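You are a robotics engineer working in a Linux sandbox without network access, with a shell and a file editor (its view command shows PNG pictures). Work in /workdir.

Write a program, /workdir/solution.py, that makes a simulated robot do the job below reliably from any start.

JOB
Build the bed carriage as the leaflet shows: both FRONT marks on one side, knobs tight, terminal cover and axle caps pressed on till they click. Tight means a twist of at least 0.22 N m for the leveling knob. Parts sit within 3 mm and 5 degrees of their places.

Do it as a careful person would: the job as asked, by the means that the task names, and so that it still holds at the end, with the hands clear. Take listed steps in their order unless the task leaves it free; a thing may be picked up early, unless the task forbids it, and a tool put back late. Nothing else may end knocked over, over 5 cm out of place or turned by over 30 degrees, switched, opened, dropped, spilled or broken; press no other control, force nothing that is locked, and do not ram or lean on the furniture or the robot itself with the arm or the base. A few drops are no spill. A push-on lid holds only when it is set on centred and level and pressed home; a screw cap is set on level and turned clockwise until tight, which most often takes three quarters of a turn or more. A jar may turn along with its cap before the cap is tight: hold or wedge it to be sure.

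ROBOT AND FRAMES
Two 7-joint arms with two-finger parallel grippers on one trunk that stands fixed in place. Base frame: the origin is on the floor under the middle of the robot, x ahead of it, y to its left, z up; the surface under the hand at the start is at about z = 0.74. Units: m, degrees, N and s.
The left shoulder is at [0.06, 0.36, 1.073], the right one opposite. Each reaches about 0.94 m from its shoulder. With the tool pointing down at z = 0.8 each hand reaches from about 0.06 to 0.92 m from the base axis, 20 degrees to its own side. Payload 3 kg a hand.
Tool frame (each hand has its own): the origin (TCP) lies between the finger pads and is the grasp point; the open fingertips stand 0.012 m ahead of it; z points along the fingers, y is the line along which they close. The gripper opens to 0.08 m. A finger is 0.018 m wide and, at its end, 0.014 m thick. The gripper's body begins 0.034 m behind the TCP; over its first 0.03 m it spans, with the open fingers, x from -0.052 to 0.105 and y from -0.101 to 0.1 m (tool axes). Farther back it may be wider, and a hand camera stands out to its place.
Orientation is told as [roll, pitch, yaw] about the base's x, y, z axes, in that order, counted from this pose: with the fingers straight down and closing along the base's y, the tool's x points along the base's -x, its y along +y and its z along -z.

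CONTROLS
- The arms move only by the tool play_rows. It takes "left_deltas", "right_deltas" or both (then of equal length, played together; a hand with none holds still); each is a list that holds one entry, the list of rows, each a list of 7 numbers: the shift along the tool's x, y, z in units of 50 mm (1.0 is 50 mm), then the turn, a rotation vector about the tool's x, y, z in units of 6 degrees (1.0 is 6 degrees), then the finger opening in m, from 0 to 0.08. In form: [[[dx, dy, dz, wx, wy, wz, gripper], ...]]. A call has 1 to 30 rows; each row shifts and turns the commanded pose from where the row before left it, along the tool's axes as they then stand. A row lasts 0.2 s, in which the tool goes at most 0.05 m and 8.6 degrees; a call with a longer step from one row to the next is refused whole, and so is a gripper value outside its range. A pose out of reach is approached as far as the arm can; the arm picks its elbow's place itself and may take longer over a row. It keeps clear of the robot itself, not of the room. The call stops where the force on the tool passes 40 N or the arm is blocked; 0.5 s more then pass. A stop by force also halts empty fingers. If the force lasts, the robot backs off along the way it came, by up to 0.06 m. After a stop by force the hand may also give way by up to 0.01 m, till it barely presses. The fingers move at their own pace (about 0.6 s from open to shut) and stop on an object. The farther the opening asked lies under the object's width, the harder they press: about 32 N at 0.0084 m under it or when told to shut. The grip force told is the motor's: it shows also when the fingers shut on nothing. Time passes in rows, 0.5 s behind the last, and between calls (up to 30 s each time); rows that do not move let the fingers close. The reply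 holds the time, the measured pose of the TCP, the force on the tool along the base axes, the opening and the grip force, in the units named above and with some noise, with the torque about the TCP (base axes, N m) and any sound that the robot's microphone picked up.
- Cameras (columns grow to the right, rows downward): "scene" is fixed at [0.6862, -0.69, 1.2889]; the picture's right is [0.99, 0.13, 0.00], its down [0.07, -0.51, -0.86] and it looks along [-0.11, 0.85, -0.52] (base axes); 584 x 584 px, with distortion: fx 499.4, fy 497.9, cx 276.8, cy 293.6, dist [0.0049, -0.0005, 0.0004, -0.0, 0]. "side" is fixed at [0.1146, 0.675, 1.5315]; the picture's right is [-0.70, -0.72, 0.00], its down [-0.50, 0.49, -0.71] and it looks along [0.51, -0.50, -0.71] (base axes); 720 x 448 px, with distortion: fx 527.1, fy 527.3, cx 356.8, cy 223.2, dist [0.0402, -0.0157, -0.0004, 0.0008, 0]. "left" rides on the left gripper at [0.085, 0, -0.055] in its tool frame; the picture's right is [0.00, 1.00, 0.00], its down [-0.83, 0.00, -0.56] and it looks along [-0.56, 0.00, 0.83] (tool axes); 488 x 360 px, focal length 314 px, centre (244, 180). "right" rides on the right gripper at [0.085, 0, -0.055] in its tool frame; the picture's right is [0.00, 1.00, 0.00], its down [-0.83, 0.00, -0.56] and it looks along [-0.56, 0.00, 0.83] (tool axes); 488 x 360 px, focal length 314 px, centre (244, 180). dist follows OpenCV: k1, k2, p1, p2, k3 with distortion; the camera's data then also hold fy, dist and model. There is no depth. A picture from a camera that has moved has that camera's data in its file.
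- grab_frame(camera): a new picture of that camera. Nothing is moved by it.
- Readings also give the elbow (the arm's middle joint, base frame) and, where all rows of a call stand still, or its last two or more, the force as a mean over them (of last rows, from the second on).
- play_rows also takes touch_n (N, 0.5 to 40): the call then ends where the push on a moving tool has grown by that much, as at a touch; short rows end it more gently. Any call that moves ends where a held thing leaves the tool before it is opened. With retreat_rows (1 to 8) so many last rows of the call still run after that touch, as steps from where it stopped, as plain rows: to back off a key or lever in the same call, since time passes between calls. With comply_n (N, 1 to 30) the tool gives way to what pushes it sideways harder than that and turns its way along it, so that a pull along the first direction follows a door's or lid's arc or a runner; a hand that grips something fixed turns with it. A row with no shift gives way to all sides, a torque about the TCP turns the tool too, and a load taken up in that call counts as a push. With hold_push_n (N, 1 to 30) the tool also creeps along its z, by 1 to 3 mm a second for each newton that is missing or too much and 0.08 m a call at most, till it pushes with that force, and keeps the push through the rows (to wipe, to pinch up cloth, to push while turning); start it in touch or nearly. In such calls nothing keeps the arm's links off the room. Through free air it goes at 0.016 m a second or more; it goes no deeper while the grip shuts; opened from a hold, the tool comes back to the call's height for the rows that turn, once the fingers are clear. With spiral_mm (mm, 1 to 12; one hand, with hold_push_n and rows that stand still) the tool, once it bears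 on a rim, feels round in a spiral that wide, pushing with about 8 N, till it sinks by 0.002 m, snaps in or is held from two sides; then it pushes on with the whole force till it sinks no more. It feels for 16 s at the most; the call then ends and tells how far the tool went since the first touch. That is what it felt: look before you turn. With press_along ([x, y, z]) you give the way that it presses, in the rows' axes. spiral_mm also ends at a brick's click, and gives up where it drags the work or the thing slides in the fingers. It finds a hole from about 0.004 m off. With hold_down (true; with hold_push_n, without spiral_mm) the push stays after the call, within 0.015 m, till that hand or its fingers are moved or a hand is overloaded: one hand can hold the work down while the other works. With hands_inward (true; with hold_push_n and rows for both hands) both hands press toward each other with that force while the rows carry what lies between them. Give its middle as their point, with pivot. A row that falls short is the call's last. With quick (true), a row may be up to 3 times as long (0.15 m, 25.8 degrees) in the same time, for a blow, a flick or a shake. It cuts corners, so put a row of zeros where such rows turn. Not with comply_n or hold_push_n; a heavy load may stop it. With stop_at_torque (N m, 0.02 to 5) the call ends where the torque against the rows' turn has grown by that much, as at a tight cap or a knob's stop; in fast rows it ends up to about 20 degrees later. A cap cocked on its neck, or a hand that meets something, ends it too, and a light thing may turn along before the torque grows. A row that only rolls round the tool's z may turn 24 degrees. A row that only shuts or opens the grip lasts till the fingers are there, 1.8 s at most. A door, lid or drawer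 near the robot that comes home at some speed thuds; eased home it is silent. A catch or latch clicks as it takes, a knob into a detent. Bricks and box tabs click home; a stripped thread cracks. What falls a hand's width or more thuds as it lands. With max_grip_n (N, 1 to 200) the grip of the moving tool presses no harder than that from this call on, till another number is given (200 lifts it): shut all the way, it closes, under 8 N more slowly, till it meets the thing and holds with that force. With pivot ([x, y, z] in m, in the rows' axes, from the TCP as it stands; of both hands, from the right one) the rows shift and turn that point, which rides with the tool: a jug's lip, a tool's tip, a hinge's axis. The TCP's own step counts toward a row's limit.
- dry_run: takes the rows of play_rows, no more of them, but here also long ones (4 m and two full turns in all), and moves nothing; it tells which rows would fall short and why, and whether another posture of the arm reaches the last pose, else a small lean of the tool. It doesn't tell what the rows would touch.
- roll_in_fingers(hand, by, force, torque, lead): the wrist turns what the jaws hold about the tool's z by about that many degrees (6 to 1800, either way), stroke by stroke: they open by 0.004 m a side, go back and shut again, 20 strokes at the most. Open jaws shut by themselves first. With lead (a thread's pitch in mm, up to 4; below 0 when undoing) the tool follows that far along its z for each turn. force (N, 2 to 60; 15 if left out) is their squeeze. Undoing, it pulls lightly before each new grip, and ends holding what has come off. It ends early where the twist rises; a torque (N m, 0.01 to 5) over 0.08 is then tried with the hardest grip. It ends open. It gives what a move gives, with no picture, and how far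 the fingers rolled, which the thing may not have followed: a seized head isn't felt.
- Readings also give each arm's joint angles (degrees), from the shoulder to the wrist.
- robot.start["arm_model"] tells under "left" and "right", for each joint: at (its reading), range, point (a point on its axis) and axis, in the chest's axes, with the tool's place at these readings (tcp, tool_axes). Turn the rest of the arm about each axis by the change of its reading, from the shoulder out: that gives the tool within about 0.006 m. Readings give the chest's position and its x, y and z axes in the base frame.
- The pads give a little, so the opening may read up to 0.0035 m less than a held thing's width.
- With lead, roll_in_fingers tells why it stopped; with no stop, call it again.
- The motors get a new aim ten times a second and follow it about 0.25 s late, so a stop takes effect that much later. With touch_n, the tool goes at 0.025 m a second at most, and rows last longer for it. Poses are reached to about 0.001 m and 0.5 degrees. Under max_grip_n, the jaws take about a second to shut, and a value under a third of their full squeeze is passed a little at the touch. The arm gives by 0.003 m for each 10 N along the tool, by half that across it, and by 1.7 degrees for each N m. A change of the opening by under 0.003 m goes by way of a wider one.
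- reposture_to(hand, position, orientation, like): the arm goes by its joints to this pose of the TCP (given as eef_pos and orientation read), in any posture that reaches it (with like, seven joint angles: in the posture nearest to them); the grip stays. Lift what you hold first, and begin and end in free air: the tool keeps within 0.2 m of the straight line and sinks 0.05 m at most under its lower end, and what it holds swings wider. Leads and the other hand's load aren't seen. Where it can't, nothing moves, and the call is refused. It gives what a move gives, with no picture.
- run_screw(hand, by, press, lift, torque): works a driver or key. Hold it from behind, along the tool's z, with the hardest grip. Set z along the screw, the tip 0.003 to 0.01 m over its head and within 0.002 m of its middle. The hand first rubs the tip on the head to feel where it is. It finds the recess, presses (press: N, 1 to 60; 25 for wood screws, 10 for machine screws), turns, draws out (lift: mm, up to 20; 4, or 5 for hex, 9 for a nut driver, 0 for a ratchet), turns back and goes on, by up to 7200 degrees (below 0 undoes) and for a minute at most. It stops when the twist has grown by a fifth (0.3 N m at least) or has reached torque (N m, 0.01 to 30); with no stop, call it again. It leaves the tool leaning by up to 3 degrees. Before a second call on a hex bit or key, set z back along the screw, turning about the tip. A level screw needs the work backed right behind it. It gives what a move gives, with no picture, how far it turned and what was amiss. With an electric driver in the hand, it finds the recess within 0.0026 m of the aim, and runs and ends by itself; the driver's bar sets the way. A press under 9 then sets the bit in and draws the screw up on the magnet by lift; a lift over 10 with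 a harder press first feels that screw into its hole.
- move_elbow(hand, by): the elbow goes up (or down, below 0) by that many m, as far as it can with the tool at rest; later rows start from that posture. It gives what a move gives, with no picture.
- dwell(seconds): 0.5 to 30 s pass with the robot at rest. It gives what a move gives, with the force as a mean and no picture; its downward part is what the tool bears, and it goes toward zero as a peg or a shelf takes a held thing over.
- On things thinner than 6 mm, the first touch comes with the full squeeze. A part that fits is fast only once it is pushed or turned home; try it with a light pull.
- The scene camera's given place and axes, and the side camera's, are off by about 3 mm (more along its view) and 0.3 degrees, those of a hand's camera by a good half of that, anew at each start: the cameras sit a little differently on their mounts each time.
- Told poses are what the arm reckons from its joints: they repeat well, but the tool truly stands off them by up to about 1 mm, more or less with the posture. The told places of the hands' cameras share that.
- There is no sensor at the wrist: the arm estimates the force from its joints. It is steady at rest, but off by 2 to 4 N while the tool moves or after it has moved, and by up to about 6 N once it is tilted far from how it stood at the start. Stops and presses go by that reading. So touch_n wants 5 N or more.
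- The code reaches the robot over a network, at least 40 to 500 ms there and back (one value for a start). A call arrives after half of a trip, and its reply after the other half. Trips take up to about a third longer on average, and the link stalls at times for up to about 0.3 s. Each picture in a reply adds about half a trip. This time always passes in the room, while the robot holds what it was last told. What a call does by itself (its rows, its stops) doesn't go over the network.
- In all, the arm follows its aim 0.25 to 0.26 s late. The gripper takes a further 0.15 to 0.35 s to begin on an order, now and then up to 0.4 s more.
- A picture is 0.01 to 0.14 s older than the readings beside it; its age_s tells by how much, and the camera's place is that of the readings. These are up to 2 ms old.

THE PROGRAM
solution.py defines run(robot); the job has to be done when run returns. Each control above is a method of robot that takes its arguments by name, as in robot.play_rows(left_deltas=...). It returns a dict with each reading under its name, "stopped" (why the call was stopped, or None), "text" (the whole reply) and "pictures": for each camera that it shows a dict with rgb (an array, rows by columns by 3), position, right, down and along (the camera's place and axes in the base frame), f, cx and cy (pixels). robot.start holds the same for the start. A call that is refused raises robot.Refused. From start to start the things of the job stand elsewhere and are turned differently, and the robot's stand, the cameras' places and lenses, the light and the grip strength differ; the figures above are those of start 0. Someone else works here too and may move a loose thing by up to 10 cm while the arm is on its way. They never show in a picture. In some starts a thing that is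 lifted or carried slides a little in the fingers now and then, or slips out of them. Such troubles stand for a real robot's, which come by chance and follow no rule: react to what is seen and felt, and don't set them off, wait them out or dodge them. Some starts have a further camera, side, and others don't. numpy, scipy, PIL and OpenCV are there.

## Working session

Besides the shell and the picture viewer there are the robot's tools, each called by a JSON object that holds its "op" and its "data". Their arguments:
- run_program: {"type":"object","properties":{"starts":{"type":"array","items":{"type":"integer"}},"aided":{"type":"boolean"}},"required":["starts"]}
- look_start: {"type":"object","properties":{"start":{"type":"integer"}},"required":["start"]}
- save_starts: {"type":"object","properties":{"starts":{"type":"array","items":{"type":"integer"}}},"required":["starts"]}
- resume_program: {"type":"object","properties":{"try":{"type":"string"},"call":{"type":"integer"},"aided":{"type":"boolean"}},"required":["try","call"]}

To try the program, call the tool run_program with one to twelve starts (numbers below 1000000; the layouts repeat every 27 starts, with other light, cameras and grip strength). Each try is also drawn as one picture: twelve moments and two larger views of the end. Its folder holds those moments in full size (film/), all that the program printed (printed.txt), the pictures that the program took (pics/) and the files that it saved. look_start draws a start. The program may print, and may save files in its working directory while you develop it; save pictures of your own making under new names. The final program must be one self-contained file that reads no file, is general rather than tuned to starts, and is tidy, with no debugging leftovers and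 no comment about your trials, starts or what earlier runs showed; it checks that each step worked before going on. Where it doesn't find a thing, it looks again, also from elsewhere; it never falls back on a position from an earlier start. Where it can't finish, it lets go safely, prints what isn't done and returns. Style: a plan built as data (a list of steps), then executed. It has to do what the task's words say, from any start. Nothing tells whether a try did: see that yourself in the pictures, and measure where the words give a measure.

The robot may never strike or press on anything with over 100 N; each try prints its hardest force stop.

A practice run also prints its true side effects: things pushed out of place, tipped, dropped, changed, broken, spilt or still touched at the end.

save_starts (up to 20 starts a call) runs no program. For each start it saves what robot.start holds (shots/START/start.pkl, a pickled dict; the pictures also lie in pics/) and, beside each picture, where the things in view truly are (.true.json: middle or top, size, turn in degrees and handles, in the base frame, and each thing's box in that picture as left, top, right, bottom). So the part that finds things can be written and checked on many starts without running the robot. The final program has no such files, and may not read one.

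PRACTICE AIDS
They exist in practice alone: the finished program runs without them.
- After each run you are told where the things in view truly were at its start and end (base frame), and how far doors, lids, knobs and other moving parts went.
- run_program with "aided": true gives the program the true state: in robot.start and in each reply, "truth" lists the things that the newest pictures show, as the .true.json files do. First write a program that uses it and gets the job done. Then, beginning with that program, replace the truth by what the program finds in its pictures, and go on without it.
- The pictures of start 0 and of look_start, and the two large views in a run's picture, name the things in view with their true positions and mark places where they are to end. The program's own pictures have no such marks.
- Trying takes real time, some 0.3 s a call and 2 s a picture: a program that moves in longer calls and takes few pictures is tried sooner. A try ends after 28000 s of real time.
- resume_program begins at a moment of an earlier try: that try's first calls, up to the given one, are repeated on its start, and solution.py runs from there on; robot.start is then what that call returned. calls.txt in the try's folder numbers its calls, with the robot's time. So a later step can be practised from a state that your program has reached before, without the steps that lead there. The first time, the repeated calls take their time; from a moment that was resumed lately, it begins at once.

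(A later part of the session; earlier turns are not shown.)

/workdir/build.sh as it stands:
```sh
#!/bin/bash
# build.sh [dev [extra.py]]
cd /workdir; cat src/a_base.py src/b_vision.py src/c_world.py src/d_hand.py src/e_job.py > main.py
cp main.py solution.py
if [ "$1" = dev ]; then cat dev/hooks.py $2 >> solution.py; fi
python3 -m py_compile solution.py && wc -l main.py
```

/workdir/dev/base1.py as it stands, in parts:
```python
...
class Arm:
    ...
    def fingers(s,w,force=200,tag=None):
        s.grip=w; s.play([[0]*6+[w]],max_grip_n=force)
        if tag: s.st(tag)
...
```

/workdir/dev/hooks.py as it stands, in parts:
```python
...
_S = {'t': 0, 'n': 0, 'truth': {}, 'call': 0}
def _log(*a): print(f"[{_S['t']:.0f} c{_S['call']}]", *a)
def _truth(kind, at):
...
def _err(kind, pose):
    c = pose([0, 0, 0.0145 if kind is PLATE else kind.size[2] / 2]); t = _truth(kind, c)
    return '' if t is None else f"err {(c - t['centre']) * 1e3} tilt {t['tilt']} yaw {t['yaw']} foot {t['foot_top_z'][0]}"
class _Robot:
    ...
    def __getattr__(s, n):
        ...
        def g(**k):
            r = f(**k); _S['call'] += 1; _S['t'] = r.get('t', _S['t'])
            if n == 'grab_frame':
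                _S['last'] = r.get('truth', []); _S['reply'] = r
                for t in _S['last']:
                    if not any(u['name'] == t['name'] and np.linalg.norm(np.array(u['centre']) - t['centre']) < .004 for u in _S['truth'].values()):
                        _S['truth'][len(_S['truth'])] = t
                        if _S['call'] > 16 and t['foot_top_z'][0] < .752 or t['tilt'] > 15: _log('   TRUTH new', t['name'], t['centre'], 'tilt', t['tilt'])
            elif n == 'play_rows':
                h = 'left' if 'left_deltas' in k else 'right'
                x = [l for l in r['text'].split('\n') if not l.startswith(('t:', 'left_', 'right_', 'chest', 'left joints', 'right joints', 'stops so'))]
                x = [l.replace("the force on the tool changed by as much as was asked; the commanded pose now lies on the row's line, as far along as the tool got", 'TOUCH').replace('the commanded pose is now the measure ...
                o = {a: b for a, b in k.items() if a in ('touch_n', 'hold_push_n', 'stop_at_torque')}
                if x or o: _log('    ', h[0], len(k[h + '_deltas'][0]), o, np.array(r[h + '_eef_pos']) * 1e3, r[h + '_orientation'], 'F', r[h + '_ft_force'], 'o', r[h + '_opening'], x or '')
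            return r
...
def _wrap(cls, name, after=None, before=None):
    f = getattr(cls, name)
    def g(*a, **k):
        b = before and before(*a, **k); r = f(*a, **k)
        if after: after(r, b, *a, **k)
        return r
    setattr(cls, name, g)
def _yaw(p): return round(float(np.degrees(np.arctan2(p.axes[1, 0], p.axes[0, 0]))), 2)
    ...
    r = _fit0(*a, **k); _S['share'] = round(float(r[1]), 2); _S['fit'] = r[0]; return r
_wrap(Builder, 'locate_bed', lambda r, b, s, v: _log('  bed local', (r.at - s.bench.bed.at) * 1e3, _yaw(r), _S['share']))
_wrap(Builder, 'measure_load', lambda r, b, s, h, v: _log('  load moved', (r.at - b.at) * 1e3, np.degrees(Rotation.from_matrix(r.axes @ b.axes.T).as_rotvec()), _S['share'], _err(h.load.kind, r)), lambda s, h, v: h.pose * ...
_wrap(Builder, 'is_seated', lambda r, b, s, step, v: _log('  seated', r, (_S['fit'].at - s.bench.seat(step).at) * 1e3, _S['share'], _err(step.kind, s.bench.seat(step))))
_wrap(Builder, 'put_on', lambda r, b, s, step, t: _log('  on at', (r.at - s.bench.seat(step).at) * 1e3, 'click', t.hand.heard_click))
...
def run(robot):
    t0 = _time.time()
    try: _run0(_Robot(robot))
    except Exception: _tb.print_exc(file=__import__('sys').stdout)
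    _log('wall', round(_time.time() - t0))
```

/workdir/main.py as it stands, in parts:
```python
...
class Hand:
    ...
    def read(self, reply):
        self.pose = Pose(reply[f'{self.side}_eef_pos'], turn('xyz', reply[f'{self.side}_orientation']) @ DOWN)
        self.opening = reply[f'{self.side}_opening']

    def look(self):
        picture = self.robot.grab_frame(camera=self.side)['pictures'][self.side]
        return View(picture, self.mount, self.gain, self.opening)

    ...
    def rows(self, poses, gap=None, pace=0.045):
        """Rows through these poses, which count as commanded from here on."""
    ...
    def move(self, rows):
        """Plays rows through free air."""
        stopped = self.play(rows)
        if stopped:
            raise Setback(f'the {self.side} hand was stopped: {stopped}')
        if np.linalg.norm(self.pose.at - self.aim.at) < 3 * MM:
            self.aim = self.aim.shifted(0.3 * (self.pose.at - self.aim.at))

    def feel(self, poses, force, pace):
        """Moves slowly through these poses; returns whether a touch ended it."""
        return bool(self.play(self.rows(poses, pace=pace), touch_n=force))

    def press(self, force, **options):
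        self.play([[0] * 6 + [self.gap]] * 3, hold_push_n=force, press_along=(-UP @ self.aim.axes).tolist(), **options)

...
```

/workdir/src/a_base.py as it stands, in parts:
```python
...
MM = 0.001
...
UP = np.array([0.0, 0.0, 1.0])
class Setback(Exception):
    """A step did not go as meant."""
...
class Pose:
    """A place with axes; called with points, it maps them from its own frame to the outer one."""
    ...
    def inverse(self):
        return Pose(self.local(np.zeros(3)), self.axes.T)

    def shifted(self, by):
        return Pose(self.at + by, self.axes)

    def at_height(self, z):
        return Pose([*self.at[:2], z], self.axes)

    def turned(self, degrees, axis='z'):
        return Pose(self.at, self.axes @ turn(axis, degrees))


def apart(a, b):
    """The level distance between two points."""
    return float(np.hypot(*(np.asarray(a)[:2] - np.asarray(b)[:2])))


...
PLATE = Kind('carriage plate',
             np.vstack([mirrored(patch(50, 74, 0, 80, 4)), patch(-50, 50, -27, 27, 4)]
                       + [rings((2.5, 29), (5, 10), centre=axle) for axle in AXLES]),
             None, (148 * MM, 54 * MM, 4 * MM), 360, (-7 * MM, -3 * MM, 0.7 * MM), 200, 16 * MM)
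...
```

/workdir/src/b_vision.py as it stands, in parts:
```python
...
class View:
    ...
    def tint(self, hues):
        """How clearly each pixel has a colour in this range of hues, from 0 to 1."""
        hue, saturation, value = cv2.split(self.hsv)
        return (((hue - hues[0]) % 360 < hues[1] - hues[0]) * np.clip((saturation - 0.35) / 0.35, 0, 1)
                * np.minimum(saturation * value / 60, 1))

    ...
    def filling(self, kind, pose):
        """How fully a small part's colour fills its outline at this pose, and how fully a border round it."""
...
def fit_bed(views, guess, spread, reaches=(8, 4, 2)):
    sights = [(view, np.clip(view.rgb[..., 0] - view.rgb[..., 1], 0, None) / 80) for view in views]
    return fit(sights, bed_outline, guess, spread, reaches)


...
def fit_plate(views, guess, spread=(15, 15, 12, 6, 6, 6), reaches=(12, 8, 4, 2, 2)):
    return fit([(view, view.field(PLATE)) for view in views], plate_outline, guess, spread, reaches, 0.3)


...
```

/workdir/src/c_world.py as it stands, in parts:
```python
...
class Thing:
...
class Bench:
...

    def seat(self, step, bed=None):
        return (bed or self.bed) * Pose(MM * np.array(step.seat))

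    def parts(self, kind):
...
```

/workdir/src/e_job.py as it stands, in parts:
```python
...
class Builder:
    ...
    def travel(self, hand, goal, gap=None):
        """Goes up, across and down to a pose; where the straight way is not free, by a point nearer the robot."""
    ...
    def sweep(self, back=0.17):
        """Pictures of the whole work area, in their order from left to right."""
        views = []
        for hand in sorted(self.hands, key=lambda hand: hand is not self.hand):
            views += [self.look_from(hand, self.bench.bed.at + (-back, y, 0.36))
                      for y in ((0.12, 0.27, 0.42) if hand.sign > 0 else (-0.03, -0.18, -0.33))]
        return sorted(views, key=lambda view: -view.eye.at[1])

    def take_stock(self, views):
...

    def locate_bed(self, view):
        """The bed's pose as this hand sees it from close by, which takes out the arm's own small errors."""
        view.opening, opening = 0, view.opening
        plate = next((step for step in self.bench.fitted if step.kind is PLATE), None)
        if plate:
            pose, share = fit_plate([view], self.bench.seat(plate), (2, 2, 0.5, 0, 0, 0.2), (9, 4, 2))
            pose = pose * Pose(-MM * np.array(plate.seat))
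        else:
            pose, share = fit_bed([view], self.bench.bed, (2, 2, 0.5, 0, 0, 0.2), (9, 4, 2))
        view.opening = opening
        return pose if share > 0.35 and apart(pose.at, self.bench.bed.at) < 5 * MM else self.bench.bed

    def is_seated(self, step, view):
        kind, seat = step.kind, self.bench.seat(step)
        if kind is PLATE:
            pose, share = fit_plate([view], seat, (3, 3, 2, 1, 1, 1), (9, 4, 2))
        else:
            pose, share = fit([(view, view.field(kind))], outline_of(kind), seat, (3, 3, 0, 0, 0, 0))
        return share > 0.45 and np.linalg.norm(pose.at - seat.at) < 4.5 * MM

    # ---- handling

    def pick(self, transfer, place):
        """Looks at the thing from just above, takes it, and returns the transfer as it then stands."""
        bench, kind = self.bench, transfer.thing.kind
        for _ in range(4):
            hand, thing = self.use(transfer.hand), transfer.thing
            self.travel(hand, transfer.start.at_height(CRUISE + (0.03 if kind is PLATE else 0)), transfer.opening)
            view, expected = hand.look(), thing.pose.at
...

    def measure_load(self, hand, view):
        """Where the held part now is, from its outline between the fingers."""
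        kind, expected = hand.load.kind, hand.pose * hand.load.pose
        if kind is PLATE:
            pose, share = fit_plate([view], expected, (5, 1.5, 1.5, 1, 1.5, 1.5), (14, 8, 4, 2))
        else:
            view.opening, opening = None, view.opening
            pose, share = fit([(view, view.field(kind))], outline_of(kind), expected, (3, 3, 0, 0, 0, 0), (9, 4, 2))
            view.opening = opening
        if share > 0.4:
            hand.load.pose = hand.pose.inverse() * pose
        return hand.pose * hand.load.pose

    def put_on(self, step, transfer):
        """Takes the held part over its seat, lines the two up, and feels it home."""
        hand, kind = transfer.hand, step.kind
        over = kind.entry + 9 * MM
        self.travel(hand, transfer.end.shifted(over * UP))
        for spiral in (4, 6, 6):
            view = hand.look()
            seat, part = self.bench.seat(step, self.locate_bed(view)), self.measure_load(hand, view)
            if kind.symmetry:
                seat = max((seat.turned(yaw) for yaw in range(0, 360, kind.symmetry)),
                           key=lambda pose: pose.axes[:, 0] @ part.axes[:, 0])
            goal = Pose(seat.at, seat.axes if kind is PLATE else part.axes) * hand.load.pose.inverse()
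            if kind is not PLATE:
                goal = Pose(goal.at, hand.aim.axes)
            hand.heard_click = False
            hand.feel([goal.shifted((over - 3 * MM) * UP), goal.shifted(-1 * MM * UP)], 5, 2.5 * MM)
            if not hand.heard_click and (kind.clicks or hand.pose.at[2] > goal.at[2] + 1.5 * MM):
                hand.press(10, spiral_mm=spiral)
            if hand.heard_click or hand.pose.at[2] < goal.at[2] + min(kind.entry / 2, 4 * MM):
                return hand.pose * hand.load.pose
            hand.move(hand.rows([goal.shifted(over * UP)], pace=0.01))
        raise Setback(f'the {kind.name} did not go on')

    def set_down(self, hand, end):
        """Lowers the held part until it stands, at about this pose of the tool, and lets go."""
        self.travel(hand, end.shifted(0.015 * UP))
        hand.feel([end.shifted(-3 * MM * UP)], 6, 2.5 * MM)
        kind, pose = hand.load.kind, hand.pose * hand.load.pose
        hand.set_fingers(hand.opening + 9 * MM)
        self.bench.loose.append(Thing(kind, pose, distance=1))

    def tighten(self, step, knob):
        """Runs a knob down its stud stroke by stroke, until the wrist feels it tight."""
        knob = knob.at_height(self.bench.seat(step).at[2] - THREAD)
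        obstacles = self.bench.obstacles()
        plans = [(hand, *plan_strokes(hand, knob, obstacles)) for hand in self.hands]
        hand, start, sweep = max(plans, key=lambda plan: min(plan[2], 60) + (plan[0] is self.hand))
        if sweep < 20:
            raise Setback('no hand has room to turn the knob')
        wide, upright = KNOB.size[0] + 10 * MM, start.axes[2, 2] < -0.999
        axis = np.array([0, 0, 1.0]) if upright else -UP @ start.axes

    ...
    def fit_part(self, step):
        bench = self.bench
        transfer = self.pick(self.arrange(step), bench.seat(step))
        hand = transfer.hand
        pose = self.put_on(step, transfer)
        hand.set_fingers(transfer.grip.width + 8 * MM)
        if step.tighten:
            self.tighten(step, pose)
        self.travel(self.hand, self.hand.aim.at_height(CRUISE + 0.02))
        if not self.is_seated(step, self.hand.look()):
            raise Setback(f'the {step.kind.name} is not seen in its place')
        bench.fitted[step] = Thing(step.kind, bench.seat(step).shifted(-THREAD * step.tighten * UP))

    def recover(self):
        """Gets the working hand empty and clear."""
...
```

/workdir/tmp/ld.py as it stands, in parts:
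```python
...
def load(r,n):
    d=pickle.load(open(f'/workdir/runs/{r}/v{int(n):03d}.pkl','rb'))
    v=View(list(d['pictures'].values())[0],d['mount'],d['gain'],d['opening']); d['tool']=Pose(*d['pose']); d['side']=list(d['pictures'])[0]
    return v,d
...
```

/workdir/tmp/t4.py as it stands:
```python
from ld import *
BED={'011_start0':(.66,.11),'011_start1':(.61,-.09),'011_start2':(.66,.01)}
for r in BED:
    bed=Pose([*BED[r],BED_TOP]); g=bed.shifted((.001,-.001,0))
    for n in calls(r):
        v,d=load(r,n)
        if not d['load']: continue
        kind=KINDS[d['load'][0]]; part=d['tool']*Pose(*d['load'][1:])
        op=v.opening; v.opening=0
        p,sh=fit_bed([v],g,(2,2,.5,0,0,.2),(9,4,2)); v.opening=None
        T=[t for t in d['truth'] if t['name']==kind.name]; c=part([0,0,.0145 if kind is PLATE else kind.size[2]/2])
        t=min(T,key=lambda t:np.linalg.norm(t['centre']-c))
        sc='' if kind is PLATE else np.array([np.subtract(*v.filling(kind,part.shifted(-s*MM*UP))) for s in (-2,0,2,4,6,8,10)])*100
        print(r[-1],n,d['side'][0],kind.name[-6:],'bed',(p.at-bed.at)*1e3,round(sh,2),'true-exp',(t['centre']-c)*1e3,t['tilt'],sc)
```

View /workdir/tmp/a.png

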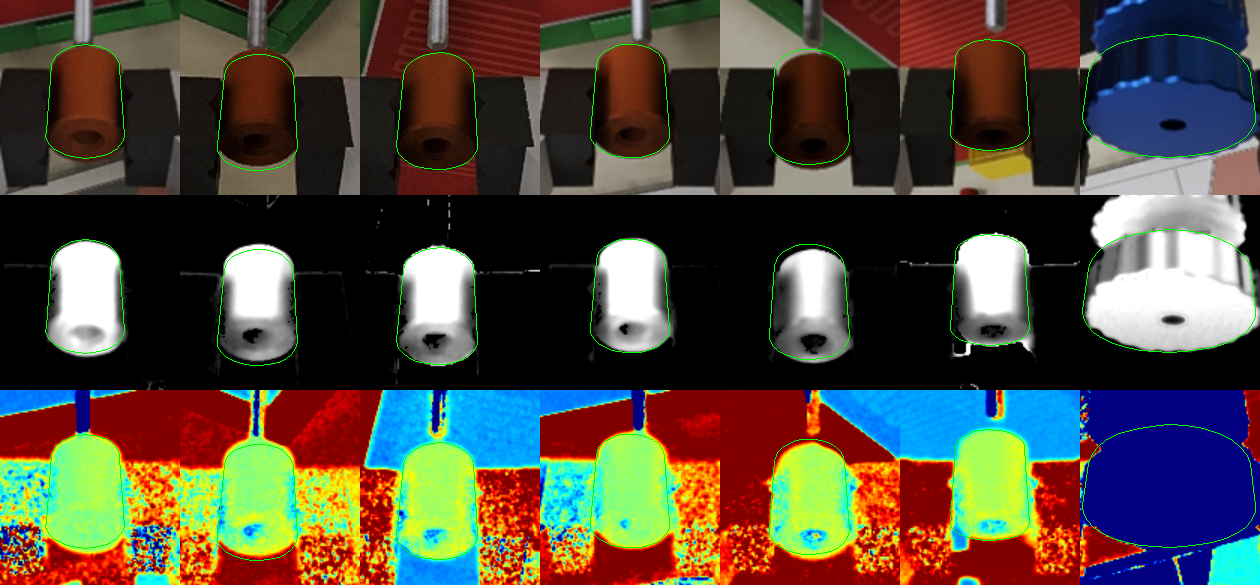

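```bash
cd /workdir && python3 - <<'E'
p='src/b_vision.py'; s=open(p).read()
s=s.replace("np.minimum(saturation * value / 60, 1)","np.minimum(saturation * value / 24, 1)")
open(p,'w').write(s)
p='src/e_job.py'; s=open(p).read()
a=s.index('    def locate_bed('); b=s.index('    # ---- handling')
s=s[:a]+'''    def locate_bed(self, view):
        """Corrects the bed's pose from close by, which also takes out the small errors of this arm."""
        pose, share = fit_bed([view], self.bench.bed, (2, 2, 0, 0, 0, 0.1), (9, 4, 2))
        if share > 0.4 and apart(pose.at, self.bench.bed.at) < 3 * MM:
            self.bench.bed = pose

    def is_seated(self, step, view):
        seat = self.bench.home(step)
        if step.kind is PLATE:
            pose, share = fit_plate([view], seat, (3, 3, 2, 1, 1, 1), (9, 4, 2))
            return share > 0.45 and np.linalg.norm(pose.at - seat.at) < 4.5 * MM
        return view.filling(step.kind, seat)[0] > 0.6

'''+s[b:]
a=s.index('    def measure_load('); b=s.index('    def set_down(')
s=s[:a]+'''    def measure_load(self, hand, view):
        """Notes how far the held part has slid down in the fingers."""
        kind, expected = hand.load.kind, hand.pose * hand.load.pose
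        if kind is not PLATE:
            view.opening = None
            scores = [np.subtract(*view.filling(kind, expected.shifted(-slide * MM * UP))) for slide in range(12)]
            if max(scores) > max(scores[:2]) + 0.15:
                hand.load.pose = hand.pose.inverse() * expected.shifted(-np.argmax(scores) * MM * UP)
        return hand.pose * hand.load.pose

    def put_on(self, step, transfer):
        """Takes the held part over its seat, lines the two up, and feels it home."""
        hand, kind = transfer.hand, step.kind
        over = kind.entry + 9 * MM
        self.travel(hand, transfer.end.shifted(over * UP))
        for spiral in (4, 6, 6):
            view = hand.look()
            self.locate_bed(view)
            seat, part = self.bench.seat(step), self.measure_load(hand, view)
            if kind.symmetry:
                seat = max((seat.turned(yaw) for yaw in range(0, 360, kind.symmetry)),
                           key=lambda pose: pose.axes[:, 0] @ part.axes[:, 0])
            goal = Pose(seat.at, seat.axes if kind is PLATE else part.axes) * hand.load.pose.inverse()
            if kind is not PLATE:
                goal = Pose(goal.at, hand.aim.axes)
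            hand.heard_click = False
            hand.feel([goal.shifted((over - 3 * MM) * UP), goal.shifted(-1 * MM * UP)], 5, 2.5 * MM)
            for _ in range(3):
                height = hand.pose.at[2]
                if hand.heard_click or not kind.clicks and height < goal.at[2] + 2 * MM:
                    break
                hand.press(10, spiral_mm=spiral)
                if hand.pose.at[2] > height - 4 * MM:
                    break
            if hand.heard_click or hand.pose.at[2] < goal.at[2] + min(kind.entry / 2, 4 * MM):
                return hand.pose * hand.load.pose
            hand.move(hand.rows([goal.shifted(over * UP)], pace=0.01))
        raise Setback(f'the {kind.name} did not go on')

'''+s[b:]
s=s.replace("bench.fitted[step] = Thing(step.kind, bench.seat(step).shifted(-THREAD * step.tighten * UP))","bench.fitted[step] = Thing(step.kind, bench.home(step))")
s=s.replace("knob = knob.at_height(self.bench.seat(step).at[2] - THREAD)","knob = knob.at_height(self.bench.home(step).at[2])")
open(p,'w').write(s)
p='src/c_world.py'; s=open(p).read()
s=s.replace('''    def seat(self, step, bed=None):
        return (bed or self.bed) * Pose(MM * np.array(step.seat))
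''','''    def seat(self, step):
        """Where the step's part is put."""
        return self.bed * Pose(MM * np.array(step.seat))

    def home(self, step):
        """Where the step's part ends up."""
        return self.seat(step).shifted(-THREAD * step.tighten * UP)
''')
open(p,'w').write(s)
p='dev/hooks.py'; s=open(p).read()
s=s.replace("""_wrap(Builder, 'locate_bed', lambda r, b, s, v: _log('  bed local', (r.at - s.bench.bed.at) * 1e3, _yaw(r), _S['share']))""",
"""_wrap(Builder, 'locate_bed', lambda r, b, s, v: _log('  bed local', s.bench.bed.at * 1e3, _yaw(s.bench.bed), _S['share']))""")
s=s.replace("""(r.at - b.at) * 1e3, np.degrees(Rotation.from_matrix(r.axes @ b.axes.T).as_rotvec()), _S['share'], _err(h.load.kind, r))""","""(r.at - b.at) * 1e3, 'before:', _err(h.load.kind, b))""")
s=s.replace("""(_S['fit'].at - s.bench.seat(step).at) * 1e3, _S['share'], _err(step.kind, s.bench.seat(step))))""","""_S['share'] if step.kind is PLATE else np.array(v.filling(step.kind, s.bench.home(step))) * 100, _err(step.kind, s.bench.home(step))))""")
s=s.replace("if x or o: _log(","if x or (o and 'stop_at_torque' not in o): _log(")
open(p,'w').write(s)
E
cat > dev/fast.py <<'E'

# ---- dev: no tightening, go on after a failed step
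THREAD = 0.0
Builder.tighten = lambda s, step, knob: None
def _carry(s, step):
    for i in range(2):
        try:
            if i and step.kind is PLATE and False: return
            s.fit_part(step); return
        except Setback as e:
            _log('SETBACK', step, e)
            s.recover(); s.take_stock(s.sweep())
            if 'was found' in str(e): break
    _log('SKIPPED', step)
    if step.kind is PLATE: raise Setback('no plate')
Builder.carry_out = _carry
E
./build.sh dev dev/fast.py; cd tmp; python3 t4.py | cut -c1-140
```

```text
1100 main.py
0 22 l  cover bed [1.  0.5 0.6] 0.92 true-exp [ 1.2  0.8 -5.3] 1 [41.4 48.2 58.3 82.2 65.1 46.9 38. ]
0 33 l spacer bed [-0.9  0.9 -0. ] 0.75 true-exp [0.2 0.1 0.9] 0 [79.1 84.7 62.1 55.1 51.4 46.5 39.7]
0 45 l spacer bed [-0.2  1.  -0.1] 0.82 true-exp [0.1 0.6 0.7] 0 [79.9 73.8 55.4 49.5 44.4 38.5 33.6]
0 93 l spacer bed [-0.7  0.5 -0. ] 0.91 true-exp [-0.1  0.2  1. ] 0 [81.4 88.  63.8 57.7 50.9 44.2 38.1]
1 21 r  cover bed [ 1.  -0.7 -0.1] 0.71 true-exp [0.5 0.2 0.1] 0 [55.8 77.1 69.1 47.  37.9 30.7 23.7]
1 33 r spacer bed [-0.4 -0.6 -0. ] 0.81 true-exp [ 0.2  0.4 -0.3] 0 [52.4 72.7 79.5 59.4 55.8 54.9 47.1]
1 45 r spacer bed [-0.4 -0.3 -0. ] 0.8 true-exp [0.3 0.6 0.4] 0 [68.1 90.3 65.1 56.1 53.6 50.  42.5]
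1 57 r spacer bed [-0.7 -0.8 -0. ] 1.0 true-exp [0.4 0.1 0.1] 0 [61.4 85.5 66.9 55.5 57.2 51.1 43.9]
1 69 l spacer bed [ 0.2 -1.8 -0. ] 1.0 true-exp [-0.5  1.2  0.1] 0 [74.5 85.7 64.7 57.8 52.5 46.9 40.3]
1 81 l  plate bed [ 0.4 -0.4  0.4] 0.51 true-exp [0.3 0.4 0.2] 0 
1 94 r g knob bed [ 1.  -0.6  0. ] 0.45 true-exp [0.9 0.6 0.4] 2 [69.  91.8 57.4 44.4 38.4 32.1 27.7]
1 126 r g knob bed [ 1.  -0.6  0. ] 0.53 true-exp [ 1.3  0.9 -0.3] 0 [73.3 87.7 52.7 42.3 37.2 32.4 28.8]
1 165 l g knob bed [ 0.4 -1.  -0. ] 0.77 true-exp [0.5 0.3 0.2] 1 [73.9 84.2 47.9 39.  33.6 28.2 25.8]
2 21 r  cover bed [ 1.  -0.3 -0.3] 0.96 true-exp [-0.9 -0.5 -0.9] 0 [55.3 78.3 83.  54.5 44.5 35.6 25.9]
2 34 l spacer bed [ 0.1  0.8 -0. ] 0.73 true-exp [ 0.1  0.5 -0. ] 0 [65.3 84.9 65.8 54.6 53.1 49.9 43.7]
2 45 l spacer bed [ 0.4  0.7 -0. ] 0.79 true-exp [ 0.5 -0.1  0.4] 0 [66.4 82.2 56.9 48.6 49.1 44.1 40.8]
2 49 l spacer bed [ 1. -1.  0.] 0.0 true-exp [ 0.   0.1 -0.3] 0 [64.6 81.5 56.3 46.5 46.  42.9 39. ]
2 61 l spacer bed [ 0.2  0.9 -0. ] 0.94 true-exp [ 0.7 -0.1  0.3] 0 [73.3 69.9 50.1 50.8 50.  39.7 35.3]
2 73 l spacer bed [0.4 0.1 0.1] 1.0 true-exp [0.2 0.5 0.3] 0 [56.9 75.4 59.1 61.7 51.3 43.  36.8]
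2 106 r  plate bed [ 1.  -0.3 -0.3] 0.58 true-exp [ 0.3 -0.1 -0.4] 1 
2 110 r  plate bed [-0.  -0.1 -0.1] 0.79 true-exp [-1.8  0.5 -3.4] 1 
2 146 l g knob bed [ 1.   0.4 -0. ] 0.6 true-exp [ 1.1 -0.9  0.4] 1 [73.3 89.8 56.3 42.3 36.4 30.7 25.5]
2 201 l g knob bed [ 1.   0.6 -0.2] 0.43 true-exp [ 1.2 -0.  -0.3] 1 [54.2 59.8 32.6 21.7 20.9 24.1 28.9]
2 205 l g knob bed [ 1.   0.5 -0. ] 0.44 true-exp [ 0.2 -1.1  2.3] 0 [63.1 31.3 22.9 23.3 28.6 30.2 29.4]
2 209 l g knob bed [ 1.   0.3 -0. ] 0.48 true-exp [-3.9  1.4  2.2] 0 [42.5 49.9 19.1 16.1 19.1 25.  23.7]
2 239 l g knob bed [ 1.   0.5 -0. ] 0.57 true-exp [ 0.7 -0.7  0.4] 1 [58.3 61.1 31.2 22.  20.9 21.3 24.9]
2 243 l g knob bed [ 1.   0.4 -0. ] 0.64 true-exp [ 1.  -0.4  1. ] 1 [61.2 41.6 23.  24.5 26.2 25.1 26.9]
2 247 l g knob bed [ 1.   0.2 -0. ] 0.7 true-exp [-1.4  0.4  1.6] 0 [56.  61.9 31.1 24.2 23.2 21.8 22. ]
```

```bash
cd /workdir && python3 - <<'E'
p='dev/hooks.py'; s=open(p).read()
s=s.replace("""def _log(*a): print(f"[{_S['t']:.0f} c{_S['call']}]", *a)""","""_print = print
def _log(*a):
    with open('log.txt', 'a') as f: _print(f"[{_S['t']:.0f} c{_S['call']}]", *a, file=f)
def print(*a, **k): _log(*a)""")
s=s.replace("except Exception: _tb.print_exc(file=__import__('sys').stdout)","except Exception: _log(_tb.format_exc()); _print('CRASH')")
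open(p,'w').write(s)
E
./build.sh dev dev/fast.py
```

```text
1100 main.py
```

{"op": "run_program", "data": {"starts": [4,5,6,7,8,9], "aided": true}}

```text
start 4: the program ran to its end; ended at 478 s after 285 calls; force stops 0; side effects: none; picture: runs/012_start4/film.png
truly, at the start (base frame, m): silicone spacer middle [0.568, 0.233, 0.749], turned -69.0 degrees; silicone spacer middle [0.607, -0.067, 0.749], turned -44.0 degrees; silicone spacer middle [0.716, 0.196, 0.749], turned -142.0 degrees; silicone spacer middle [0.879, 0.338, 0.749], turned -15.0 degrees; carriage plate middle [0.612, 0.445, 0.764], turned 176.0 degrees; guide wheel middle [0.841, -0.118, 0.745], turned 123.0 degrees; guide wheel middle [0.704, -0.298, 0.745], turned -156.0 degrees; guide wheel middle [0.551, 0.068, 0.745], turned 35.0 degrees; terminal cover middle [0.67, 0.21, 0.747], turned 84.0 degrees; leveling knob middle [0.561, -0.096, 0.747], turned -87.0 degrees; leveling knob middle [0.59, -0.23, 0.747], turned -74.0 degrees; leveling knob middle [0.651, -0.118, 0.747], turned -51.0 degrees; leveling knob middle [0.666, -0.206, 0.747], turned -126.0 degrees; axle cap middle [0.857, -0.031, 0.747], turned -87.0 degrees; axle cap middle [0.801, -0.082, 0.747], turned -98.0 degrees; axle cap middle [0.733, -0.192, 0.747], turned 91.0 degrees
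truly, at the end (base frame, m): silicone spacer middle [0.648, -0.007, 0.762], turned 1.0 degrees; silicone spacer middle [0.773, 0.128, 0.762], turned -142.0 degrees; silicone spacer middle [0.649, 0.129, 0.762], turned -13.0 degrees; carriage plate middle [0.71, 0.061, 0.785], turned -90.0 degrees; guide wheel middle [0.683, 0.081, 0.786], turned 168.0 degrees; guide wheel middle [0.71, 0.041, 0.786], turned -127.0 degrees; guide wheel middle [0.737, 0.081, 0.786], turned 36.0 degrees; terminal cover middle [0.779, 0.06, 0.76], turned 90.0 degrees; leveling knob middle [0.772, 0.128, 0.788], turned -58.0 degrees; leveling knob middle [0.772, -0.008, 0.788], turned -58.0 degrees; leveling knob middle [0.648, 0.128, 0.788], turned -36.0 degrees; leveling knob middle [0.648, -0.008, 0.788], turned -110.0 degrees; axle cap middle [0.857, -0.031, 0.747], turned -87.0 degrees; axle cap middle [0.71, 0.041, 0.799], turned -98.0 degrees; axle cap middle [0.737, 0.081, 0.799], turned 136.0 degrees

start 5: the program ran to its end; ended at 371 s after 252 calls; force stops 0; side effects: none; picture: runs/012_start5/film.png
truly, at the start (base frame, m): silicone spacer middle [0.499, 0.335, 0.749], turned -96.0 degrees; silicone spacer middle [0.789, 0.198, 0.749], turned 149.0 degrees; silicone spacer middle [0.493, 0.454, 0.749], turned 29.0 degrees; silicone spacer middle [0.683, 0.477, 0.749], turned 147.0 degrees; carriage plate middle [0.649, 0.342, 0.772], turned 26.0 degrees; guide wheel middle [0.512, 0.218, 0.745], turned -24.0 degrees; guide wheel middle [0.514, -0.038, 0.745], turned -112.0 degrees; guide wheel middle [0.683, -0.336, 0.745], turned -123.0 degrees; terminal cover middle [0.511, 0.154, 0.747], turned 93.0 degrees; leveling knob middle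 [0.523, -0.135, 0.747], turned -74.0 degrees; leveling knob middle [0.519, -0.197, 0.747], turned -89.0 degrees; leveling knob middle [0.582, -0.086, 0.747], turned -80.0 degrees; leveling knob middle [0.678, -0.244, 0.747], turned 94.0 degrees; axle cap middle [0.675, -0.143, 0.747], turned -115.0 degrees; axle cap middle [0.624, -0.155, 0.747], turned -105.0 degrees; axle cap middle [0.713, -0.198, 0.747], turned -81.0 degrees
truly, at the end (base frame, m): silicone spacer middle [0.722, -0.008, 0.762], turned -123.0 degrees; silicone spacer middle [0.598, -0.008, 0.762], turned -18.0 degrees; silicone spacer middle [0.598, 0.128, 0.762], turned 84.0 degrees; carriage plate middle [0.661, 0.06, 0.785], turned -90.0 degrees; guide wheel middle [0.634, 0.08, 0.786], turned -103.0 degrees; guide wheel middle [0.688, 0.08, 0.786], turned -129.0 degrees; guide wheel middle [0.661, 0.04, 0.786], turned -94.0 degrees; terminal cover middle [0.729, 0.06, 0.76], turned 90.0 degrees; leveling knob middle [0.722, -0.008, 0.788], turned -59.0 degrees; leveling knob middle [0.598, 0.128, 0.788], turned -55.0 degrees; leveling knob middle [0.722, 0.128, 0.788], turned -47.0 degrees; leveling knob middle [0.598, -0.008, 0.788], turned 109.0 degrees; axle cap middle [0.688, 0.08, 0.799], turned -115.0 degrees; axle cap middle [0.661, 0.04, 0.799], turned -104.0 degrees; axle cap middle [0.692, -0.126, 0.747], turned 78.0 degrees

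start 6: the program ran to its end; ended at 402 s after 262 calls; force stops 0; side effects: none; picture: runs/012_start6/film.png
truly, at the start (base frame, m): silicone spacer middle [0.609, 0.058, 0.749], turned -147.0 degrees; silicone spacer middle [0.559, -0.194, 0.749], turned -51.0 degrees; silicone spacer middle [0.559, 0.324, 0.749], turned -93.0 degrees; silicone spacer middle [0.551, 0.244, 0.749], turned 16.0 degrees; carriage plate middle [0.695, 0.194, 0.772], turned -72.0 degrees; guide wheel middle [0.56, -0.112, 0.745], turned -36.0 degrees; guide wheel middle [0.583, -0.445, 0.745], turned -22.0 degrees; guide wheel middle [0.745, -0.251, 0.745], turned 22.0 degrees; terminal cover middle [0.556, 0.012, 0.747], turned 23.0 degrees; leveling knob middle [0.553, -0.276, 0.747], turned -84.0 degrees; leveling knob middle [0.574, -0.341, 0.747], turned -99.0 degrees; leveling knob middle [0.687, -0.26, 0.747], turned 171.0 degrees; leveling knob middle [0.668, -0.379, 0.747], turned -85.0 degrees; axle cap middle [0.85, -0.22, 0.747], turned -111.0 degrees; axle cap middle [0.863, -0.334, 0.747], turned -103.0 degrees; axle cap middle [0.812, -0.269, 0.747], turned -55.0 degrees
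truly, at the end (base frame, m): silicone spacer middle [0.772, -0.022, 0.762], turned -146.0 degrees; silicone spacer middle [0.771, -0.158, 0.762], turned -49.0 degrees; silicone spacer middle [0.647, -0.022, 0.762], turned -124.0 degrees; silicone spacer middle [0.647, -0.158, 0.762], turned -15.0 degrees; carriage plate middle [0.709, -0.091, 0.785], turned -90.0 degrees; guide wheel middle [0.736, -0.071, 0.786], turned -43.0 degrees; guide wheel middle [0.609, -0.351, 0.745], turned -1.0 degrees; guide wheel middle [0.709, -0.111, 0.786], turned 38.0 degrees; terminal cover middle [0.579, -0.062, 0.747], turned 21.0 degrees; leveling knob middle [0.772, -0.158, 0.788], turned -84.0 degrees; leveling knob middle [0.648, -0.158, 0.788], turned -85.0 degrees; leveling knob middle [0.772, -0.022, 0.788], turned -159.0 degrees; leveling knob middle [0.648, -0.022, 0.788], turned -55.0 degrees; axle cap middle [0.709, -0.111, 0.799], turned -81.0 degrees; axle cap middle [0.682, -0.071, 0.799], turned -73.0 degrees; axle cap middle [0.736, -0.071, 0.799], turned 4.0 degrees

start 7: the program ran to its end; ended at 461 s after 269 calls; force stops 0; side effects: none; picture: runs/012_start7/film.png
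truly, at the start (base frame, m): silicone spacer middle [0.631, 0.144, 0.749], turned -8.0 degrees; silicone spacer middle [0.712, 0.096, 0.749], turned 145.0 degrees; silicone spacer middle [0.545, 0.357, 0.749], turned -117.0 degrees; silicone spacer middle [0.454, 0.063, 0.749], turned -29.0 degrees; carriage plate middle [0.509, 0.302, 0.767], turned -172.0 degrees; guide wheel middle [0.661, -0.389, 0.745], turned 168.0 degrees; guide wheel middle [0.736, -0.087, 0.745], turned -116.0 degrees; guide wheel middle [0.757, -0.302, 0.745], turned 5.0 degrees; terminal cover middle [0.48, 0.12, 0.747], turned -90.0 degrees; leveling knob middle [0.485, -0.225, 0.747], turned -90.0 degrees; leveling knob middle [0.485, -0.295, 0.747], turned -90.0 degrees; leveling knob middle [0.555, -0.225, 0.747], turned -90.0 degrees; leveling knob middle [0.555, -0.295, 0.747], turned -90.0 degrees; axle cap middle [0.685, -0.21, 0.747], turned -90.0 degrees; axle cap middle [0.667, -0.287, 0.747], turned 105.0 degrees; axle cap middle [0.685, -0.33, 0.747], turned -90.0 degrees
truly, at the end (base frame, m): silicone spacer middle [0.547, -0.108, 0.762], turned -20.0 degrees; silicone spacer middle [0.672, -0.108, 0.762], turned 115.0 degrees; silicone spacer middle [0.547, 0.029, 0.762], turned -148.0 degrees; silicone spacer middle [0.672, 0.029, 0.762], turned -44.0 degrees; carriage plate middle [0.609, -0.039, 0.785], turned -90.0 degrees; guide wheel middle [0.609, -0.059, 0.786], turned -119.0 degrees; guide wheel middle [0.582, -0.019, 0.786], turned -58.0 degrees; guide wheel middle [0.636, -0.019, 0.786], turned 81.0 degrees; terminal cover middle [0.679, -0.04, 0.76], turned -90.0 degrees; leveling knob middle [0.672, -0.108, 0.788], turned -86.0 degrees; leveling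 knob middle [0.548, 0.028, 0.788], turned -75.0 degrees; leveling knob middle [0.672, 0.028, 0.788], turned -75.0 degrees; leveling knob middle [0.548, -0.108, 0.788], turned -75.0 degrees; axle cap middle [0.582, -0.019, 0.799], turned -64.0 degrees; axle cap middle [0.636, -0.019, 0.799], turned 166.0 degrees; axle cap middle [0.609, -0.059, 0.799], turned -36.0 degrees

start 8: the program ran to its end; ended at 421 s after 267 calls; force stops 1, the hardest at 40 N; side effects: none; picture: runs/012_start8/film.png
truly, at the start (base frame, m): silicone spacer middle [0.512, 0.064, 0.749], turned -172.0 degrees; silicone spacer middle [0.483, 0.347, 0.749], turned -114.0 degrees; silicone spacer middle [0.519, 0.195, 0.749], turned -12.0 degrees; silicone spacer middle [0.562, 0.34, 0.749], turned -100.0 degrees; carriage plate middle [0.708, 0.319, 0.772], turned 52.0 degrees; guide wheel middle [0.693, -0.346, 0.745], turned 27.0 degrees; guide wheel middle [0.514, 0.009, 0.745], turned -37.0 degrees; guide wheel middle [0.864, -0.129, 0.745], turned 52.0 degrees; terminal cover middle [0.519, 0.147, 0.747], turned -1.0 degrees; leveling knob middle [0.501, -0.078, 0.747], turned -9.0 degrees; leveling knob middle [0.643, -0.268, 0.747], turned -94.0 degrees; leveling knob middle [0.555, -0.134, 0.747], turned -82.0 degrees; leveling knob middle [0.653, -0.172, 0.747], turned -58.0 degrees; axle cap middle [0.628, -0.112, 0.747], turned -81.0 degrees; axle cap middle [0.646, -0.224, 0.747], turned -85.0 degrees; axle cap middle [0.729, -0.201, 0.747], turned -79.0 degrees
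truly, at the end (base frame, m): silicone spacer middle [0.597, -0.008, 0.762], turned -158.0 degrees; silicone spacer middle [0.597, 0.129, 0.762], turned -130.0 degrees; silicone spacer middle [0.722, -0.008, 0.762], turned -12.0 degrees; silicone spacer middle [0.722, 0.129, 0.762], turned -114.0 degrees; carriage plate middle [0.659, 0.061, 0.785], turned -90.0 degrees; guide wheel middle [0.659, 0.041, 0.786], turned 56.0 degrees; guide wheel middle [0.686, 0.081, 0.786], turned -38.0 degrees; guide wheel middle [0.632, 0.081, 0.786], turned 33.0 degrees; terminal cover middle [0.729, 0.06, 0.76], turned 90.0 degrees; leveling knob middle [0.722, 0.128, 0.788], turned 21.0 degrees; leveling knob middle [0.598, -0.008, 0.788], turned -94.0 degrees; leveling knob middle [0.722, -0.008, 0.788], turned -67.0 degrees; leveling knob middle [0.598, 0.128, 0.788], turned -16.0 degrees; axle cap middle [0.632, 0.081, 0.799], turned -127.0 degrees; axle cap middle [0.659, 0.041, 0.799], turned -85.0 degrees; axle cap middle [0.686, 0.081, 0.799], turned -65.0 degrees

start 9: the program ran to its end; ended at 448 s after 250 calls; force stops 0; side effects: none; picture: runs/012_start9/film.png
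truly, at the start (base frame, m): silicone spacer middle [0.797, 0.101, 0.749], turned -133.0 degrees; silicone spacer middle [0.604, 0.043, 0.749], turned -147.0 degrees; silicone spacer middle [0.65, 0.165, 0.749], turned 141.0 degrees; silicone spacer middle [0.643, 0.018, 0.749], turned -148.0 degrees; carriage plate middle [0.746, 0.3, 0.769], turned -59.0 degrees; guide wheel middle [0.859, -0.402, 0.745], turned -58.0 degrees; guide wheel middle [0.613, -0.064, 0.745], turned -57.0 degrees; guide wheel middle [0.595, -0.361, 0.745], turned 32.0 degrees; terminal cover middle [0.716, 0.113, 0.747], turned 176.0 degrees; leveling knob middle [0.602, -0.138, 0.747], turned -92.0 degrees; leveling knob middle [0.641, -0.271, 0.747], turned -75.0 degrees; leveling knob middle [0.717, -0.216, 0.747], turned -75.0 degrees; leveling knob middle [0.76, -0.287, 0.747], turned -109.0 degrees; axle cap middle [0.904, -0.194, 0.747], turned -180.0 degrees; axle cap middle [0.863, -0.229, 0.747], turned -96.0 degrees; axle cap middle [0.892, -0.302, 0.747], turned -93.0 degrees
truly, at the end (base frame, m): silicone spacer middle [0.698, 0.029, 0.762], turned 47.0 degrees; silicone spacer middle [0.821, -0.107, 0.762], turned -147.0 degrees; silicone spacer middle [0.822, 0.029, 0.762], turned 124.0 degrees; silicone spacer middle [0.698, -0.107, 0.762], turned -134.0 degrees; carriage plate middle [0.759, -0.039, 0.785], turned -90.0 degrees; guide wheel middle [0.732, -0.019, 0.786], turned -73.0 degrees; guide wheel middle [0.787, -0.019, 0.786], turned -87.0 degrees; guide wheel middle [0.759, -0.059, 0.786], turned 32.0 degrees; terminal cover middle [0.829, -0.04, 0.76], turned 90.0 degrees; leveling knob middle [0.822, 0.028, 0.788], turned -76.0 degrees; leveling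 knob middle [0.698, -0.108, 0.788], turned -66.0 degrees; leveling knob middle [0.698, 0.028, 0.788], turned -31.0 degrees; leveling knob middle [0.822, -0.108, 0.788], turned -95.0 degrees; axle cap middle [0.732, -0.019, 0.799], turned 149.0 degrees; axle cap middle [0.786, -0.019, 0.799], turned -127.0 degrees; axle cap middle [0.759, -0.059, 0.799], turned -93.0 degrees
```

```bash
cd /workdir; cat > tmp/sum.sh <<'E'
#!/bin/bash
# sum.sh run : troubles only
for d in /workdir/runs/$1_start*; do echo "== $d"; grep -E "SETBACK|SKIPPED|left the tool|TRUTH|seated False|stopped|Traceback|wall|force on|blocked|short|^\[[0-9]+ c[0-9]+\] [a-z]+ [a-z]+ at " $d/log.txt | cut -c1-${2:-190}; done
E
chmod +x tmp/sum.sh; tmp/sum.sh 012; grep -h "load moved" runs/012_*/log.txt | awk '{print}' | python3 -c "
import sys,re,numpy as np
E=[]
for l in sys.stdin:
    m=re.search(r'moved \[(.*?)\] before: err \[(.*?)\] tilt (\d+)',l)
    if not m: print('??',l.strip()); continue
    a=np.array(m[1].split(),float);e=np.array(m[2].split(),float)
    if abs(a).max()>0 or abs(e).max()>2 or int(m[3])>2: print(l.strip())
    else: E.append(e)
print(len(E),np.mean(E,0),np.std(E,0))"
```

```text
== /workdir/runs/012_start4
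[280 c153] SETBACK guide wheel at (0, -20) the guide wheel can no longer be taken where it was seen
[460 c268] SETBACK axle cap at (-27, 20) no axle cap was found that can be taken
[475 c283] SKIPPED axle cap at (-27, 20)
[478 c285] wall 739
== /workdir/runs/012_start5
[175 c111] SETBACK leveling knob at (-62, -68) the fingers did not shut on the leveling knob
[180 c115]    TRUTH new leveling knob [0.52, -0.295, 0.747] tilt 0
[324 c214]      r 10 {} [643.6  36.4 835.3] [0.1, 0.3, 15.4] F [0.1, 1.2, 1.0] o 0.0 ['row 10: the held thing left the tool; SYNC']
[324 c214] SETBACK axle cap at (-27, 20) the axle cap left the fingers
[328 c218]    TRUTH new axle cap [0.722, -0.12, 0.747] tilt 90
[352 c235] SETBACK axle cap at (-27, 20) the fingers did not shut on the axle cap
[356 c239]    TRUTH new axle cap [0.692, -0.126, 0.747] tilt 90
[369 c250] SKIPPED axle cap at (-27, 20)
[371 c252] wall 498
== /workdir/runs/012_start6
[27 c19] SETBACK terminal cover at (69, 0) the fingers did not shut on the terminal cover
[33 c23]    TRUTH new terminal cover [0.579, -0.062, 0.747] tilt 0
[52 c37] SETBACK terminal cover at (69, 0) the terminal cover can no longer be taken where it was seen
[67 c52] SKIPPED terminal cover at (69, 0)
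[298 c188]      r 12 {} [ 655.2 -168.2  834.1] [0.0, 0.2, 22.0] F [1.8, 2.5, -1.1] o 0.0 ['row 10: the held thing left the tool; SYNC']
[298 c188] SETBACK guide wheel at (-27, 20) the guide wheel left the fingers
[302 c192]    TRUTH new guide wheel [0.609, -0.35, 0.745] tilt 0
[325 c208] SETBACK guide wheel at (-27, 20) the hand met something on its way to the guide wheel
[341 c223] SKIPPED guide wheel at (-27, 20)
[402 c262] wall 607
== /workdir/runs/012_start7
[139 c84]    TRUTH new silicone spacer [0.55, 0.358, 0.749] tilt 0
[222 c124]      l 8 {} [ 612.3 -144.3  834.4] [0.3, 0.1, -45.1] F [1.8, 1.6, -0.5] o 0.0149 ['row 7: the held thing left the tool; SYNC']
[222 c124] SETBACK leveling knob at (62, -68) the leveling knob left the fingers
[226 c128]    TRUTH new leveling knob [0.497, -0.215, 0.747] tilt 0
[395 c227] SETBACK axle cap at (0, -20) the fingers did not shut on the axle cap
[400 c231]    TRUTH new axle cap [0.746, -0.338, 0.747] tilt 0
[461 c269] wall 684
== /workdir/runs/012_start8
[68 c43] SETBACK silicone spacer at (62, -68) the fingers did not shut on the silicone spacer
[72 c47]    TRUTH new silicone spacer [0.54, 0.138, 0.749] tilt 0
[346 c221]      r 7 {'touch_n': 8} [ 862.6 -128.8  754.3] [-0.2, -14.9, 15.0] F [-1.9, 2.0, 0.1] o 0.0322 ['row 7: the force on the tool passed its limit at 40 N (the readings are from after
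[421 c267] wall 629
== /workdir/runs/012_start9
[31 c20] SETBACK terminal cover at (69, 0) the fingers did not shut on the terminal cover
[37 c24]    TRUTH new terminal cover [0.629, 0.122, 0.747] tilt 0
[89 c54]      l 6 {} [818.   25.5 816.4] [0.1, -15.1, -30.6] F [1.5, -2.2, -0.6] o 0.0 ['row 6: the held thing left the tool; SYNC']
[89 c54] SETBACK silicone spacer at (62, 68) the silicone spacer left the fingers
[93 c58]    TRUTH new silicone spacer [0.777, 0.074, 0.749] tilt 180
[188 c114]    TRUTH new silicone spacer [0.696, 0.029, 0.806] tilt 180
[196 c118]    TRUTH new silicone spacer [0.698, 0.028, 0.762] tilt 180
[448 c250] wall 702
[133 c80]   load moved [0. 0. 0.] before: err [6.6 0.3 1.4] tilt 0 yaw -90.0 foot 0.795
[153 c84]   load moved [0. 0. 0.] before: err [ 5.9  0.  -0. ] tilt 0 yaw -89.0 foot 0.793
[173 c88]   load moved [0. 0. 0.] before: err [ 6.2  0.7 -0.5] tilt 1 yaw -90.0 foot 0.792
[308 c175]   load moved [0. 0. 0.] before: err [-2.1 -0.3  0.1] tilt 0 yaw -126.0 foot 0.808
[327 c187]   load moved [ 0. -0. -6.] before: err [-1.4  0.1  0.3] tilt 0 yaw 168.0 foot 0.809
[219 c144]   load moved [ 0.  0. -4.] before: err [-1.   0.2  4. ] tilt 2 yaw -56.0 foot 0.792
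[232 c155]   load moved [0. 0. 0.] before: err [-2.5 -0.9  0.2] tilt 0 yaw -128.0 foot 0.808
[333 c193]   load moved [ 0. -0. -4.] before: err [ 0.6 -0.1  3.4] tilt 0 yaw -119.0 foot 0.806
[428 c250]   load moved [ 0.  0. -3.] before: err [0.9 0.3 1.9] tilt 0 yaw -36.0 foot 0.807
[145 c90]   load moved [0. 0. 0.] before: err [-2.1  0.2 -0.4] tilt 0 yaw -130.0 foot 0.796
[63 c42]   load moved [-0.  0. -5.] before: err [-0.7  0.4  2.8] tilt 0 yaw 90.0 foot 0.768
[188 c114]   load moved [0. 0. 0.] before: err [ 1.2 -0.7 -0.2] tilt 180 yaw 47.0 foot 0.796
[284 c161]   load moved [ 0.  0. -4.] before: err [-1.   0.1  3.5] tilt 1 yaw -66.0 foot 0.793
[300 c172]   load moved [0. 0. 0.] before: err [-2.3 -0.7 -0.3] tilt 1 yaw -31.0 foot 0.796
[322 c184]   load moved [0. 0. 0.] before: err [-2.9  0.1  1. ] tilt 0 yaw -87.0 foot 0.809
[366 c208]   load moved [0. 0. 0.] before: err [-3.3  0.8 -0.6] tilt 0 yaw -73.0 foot 0.81
78 [-0.32948718  0.02820513 -0.1525641 ] [0.88072071 0.51934313 0.46429554]
```

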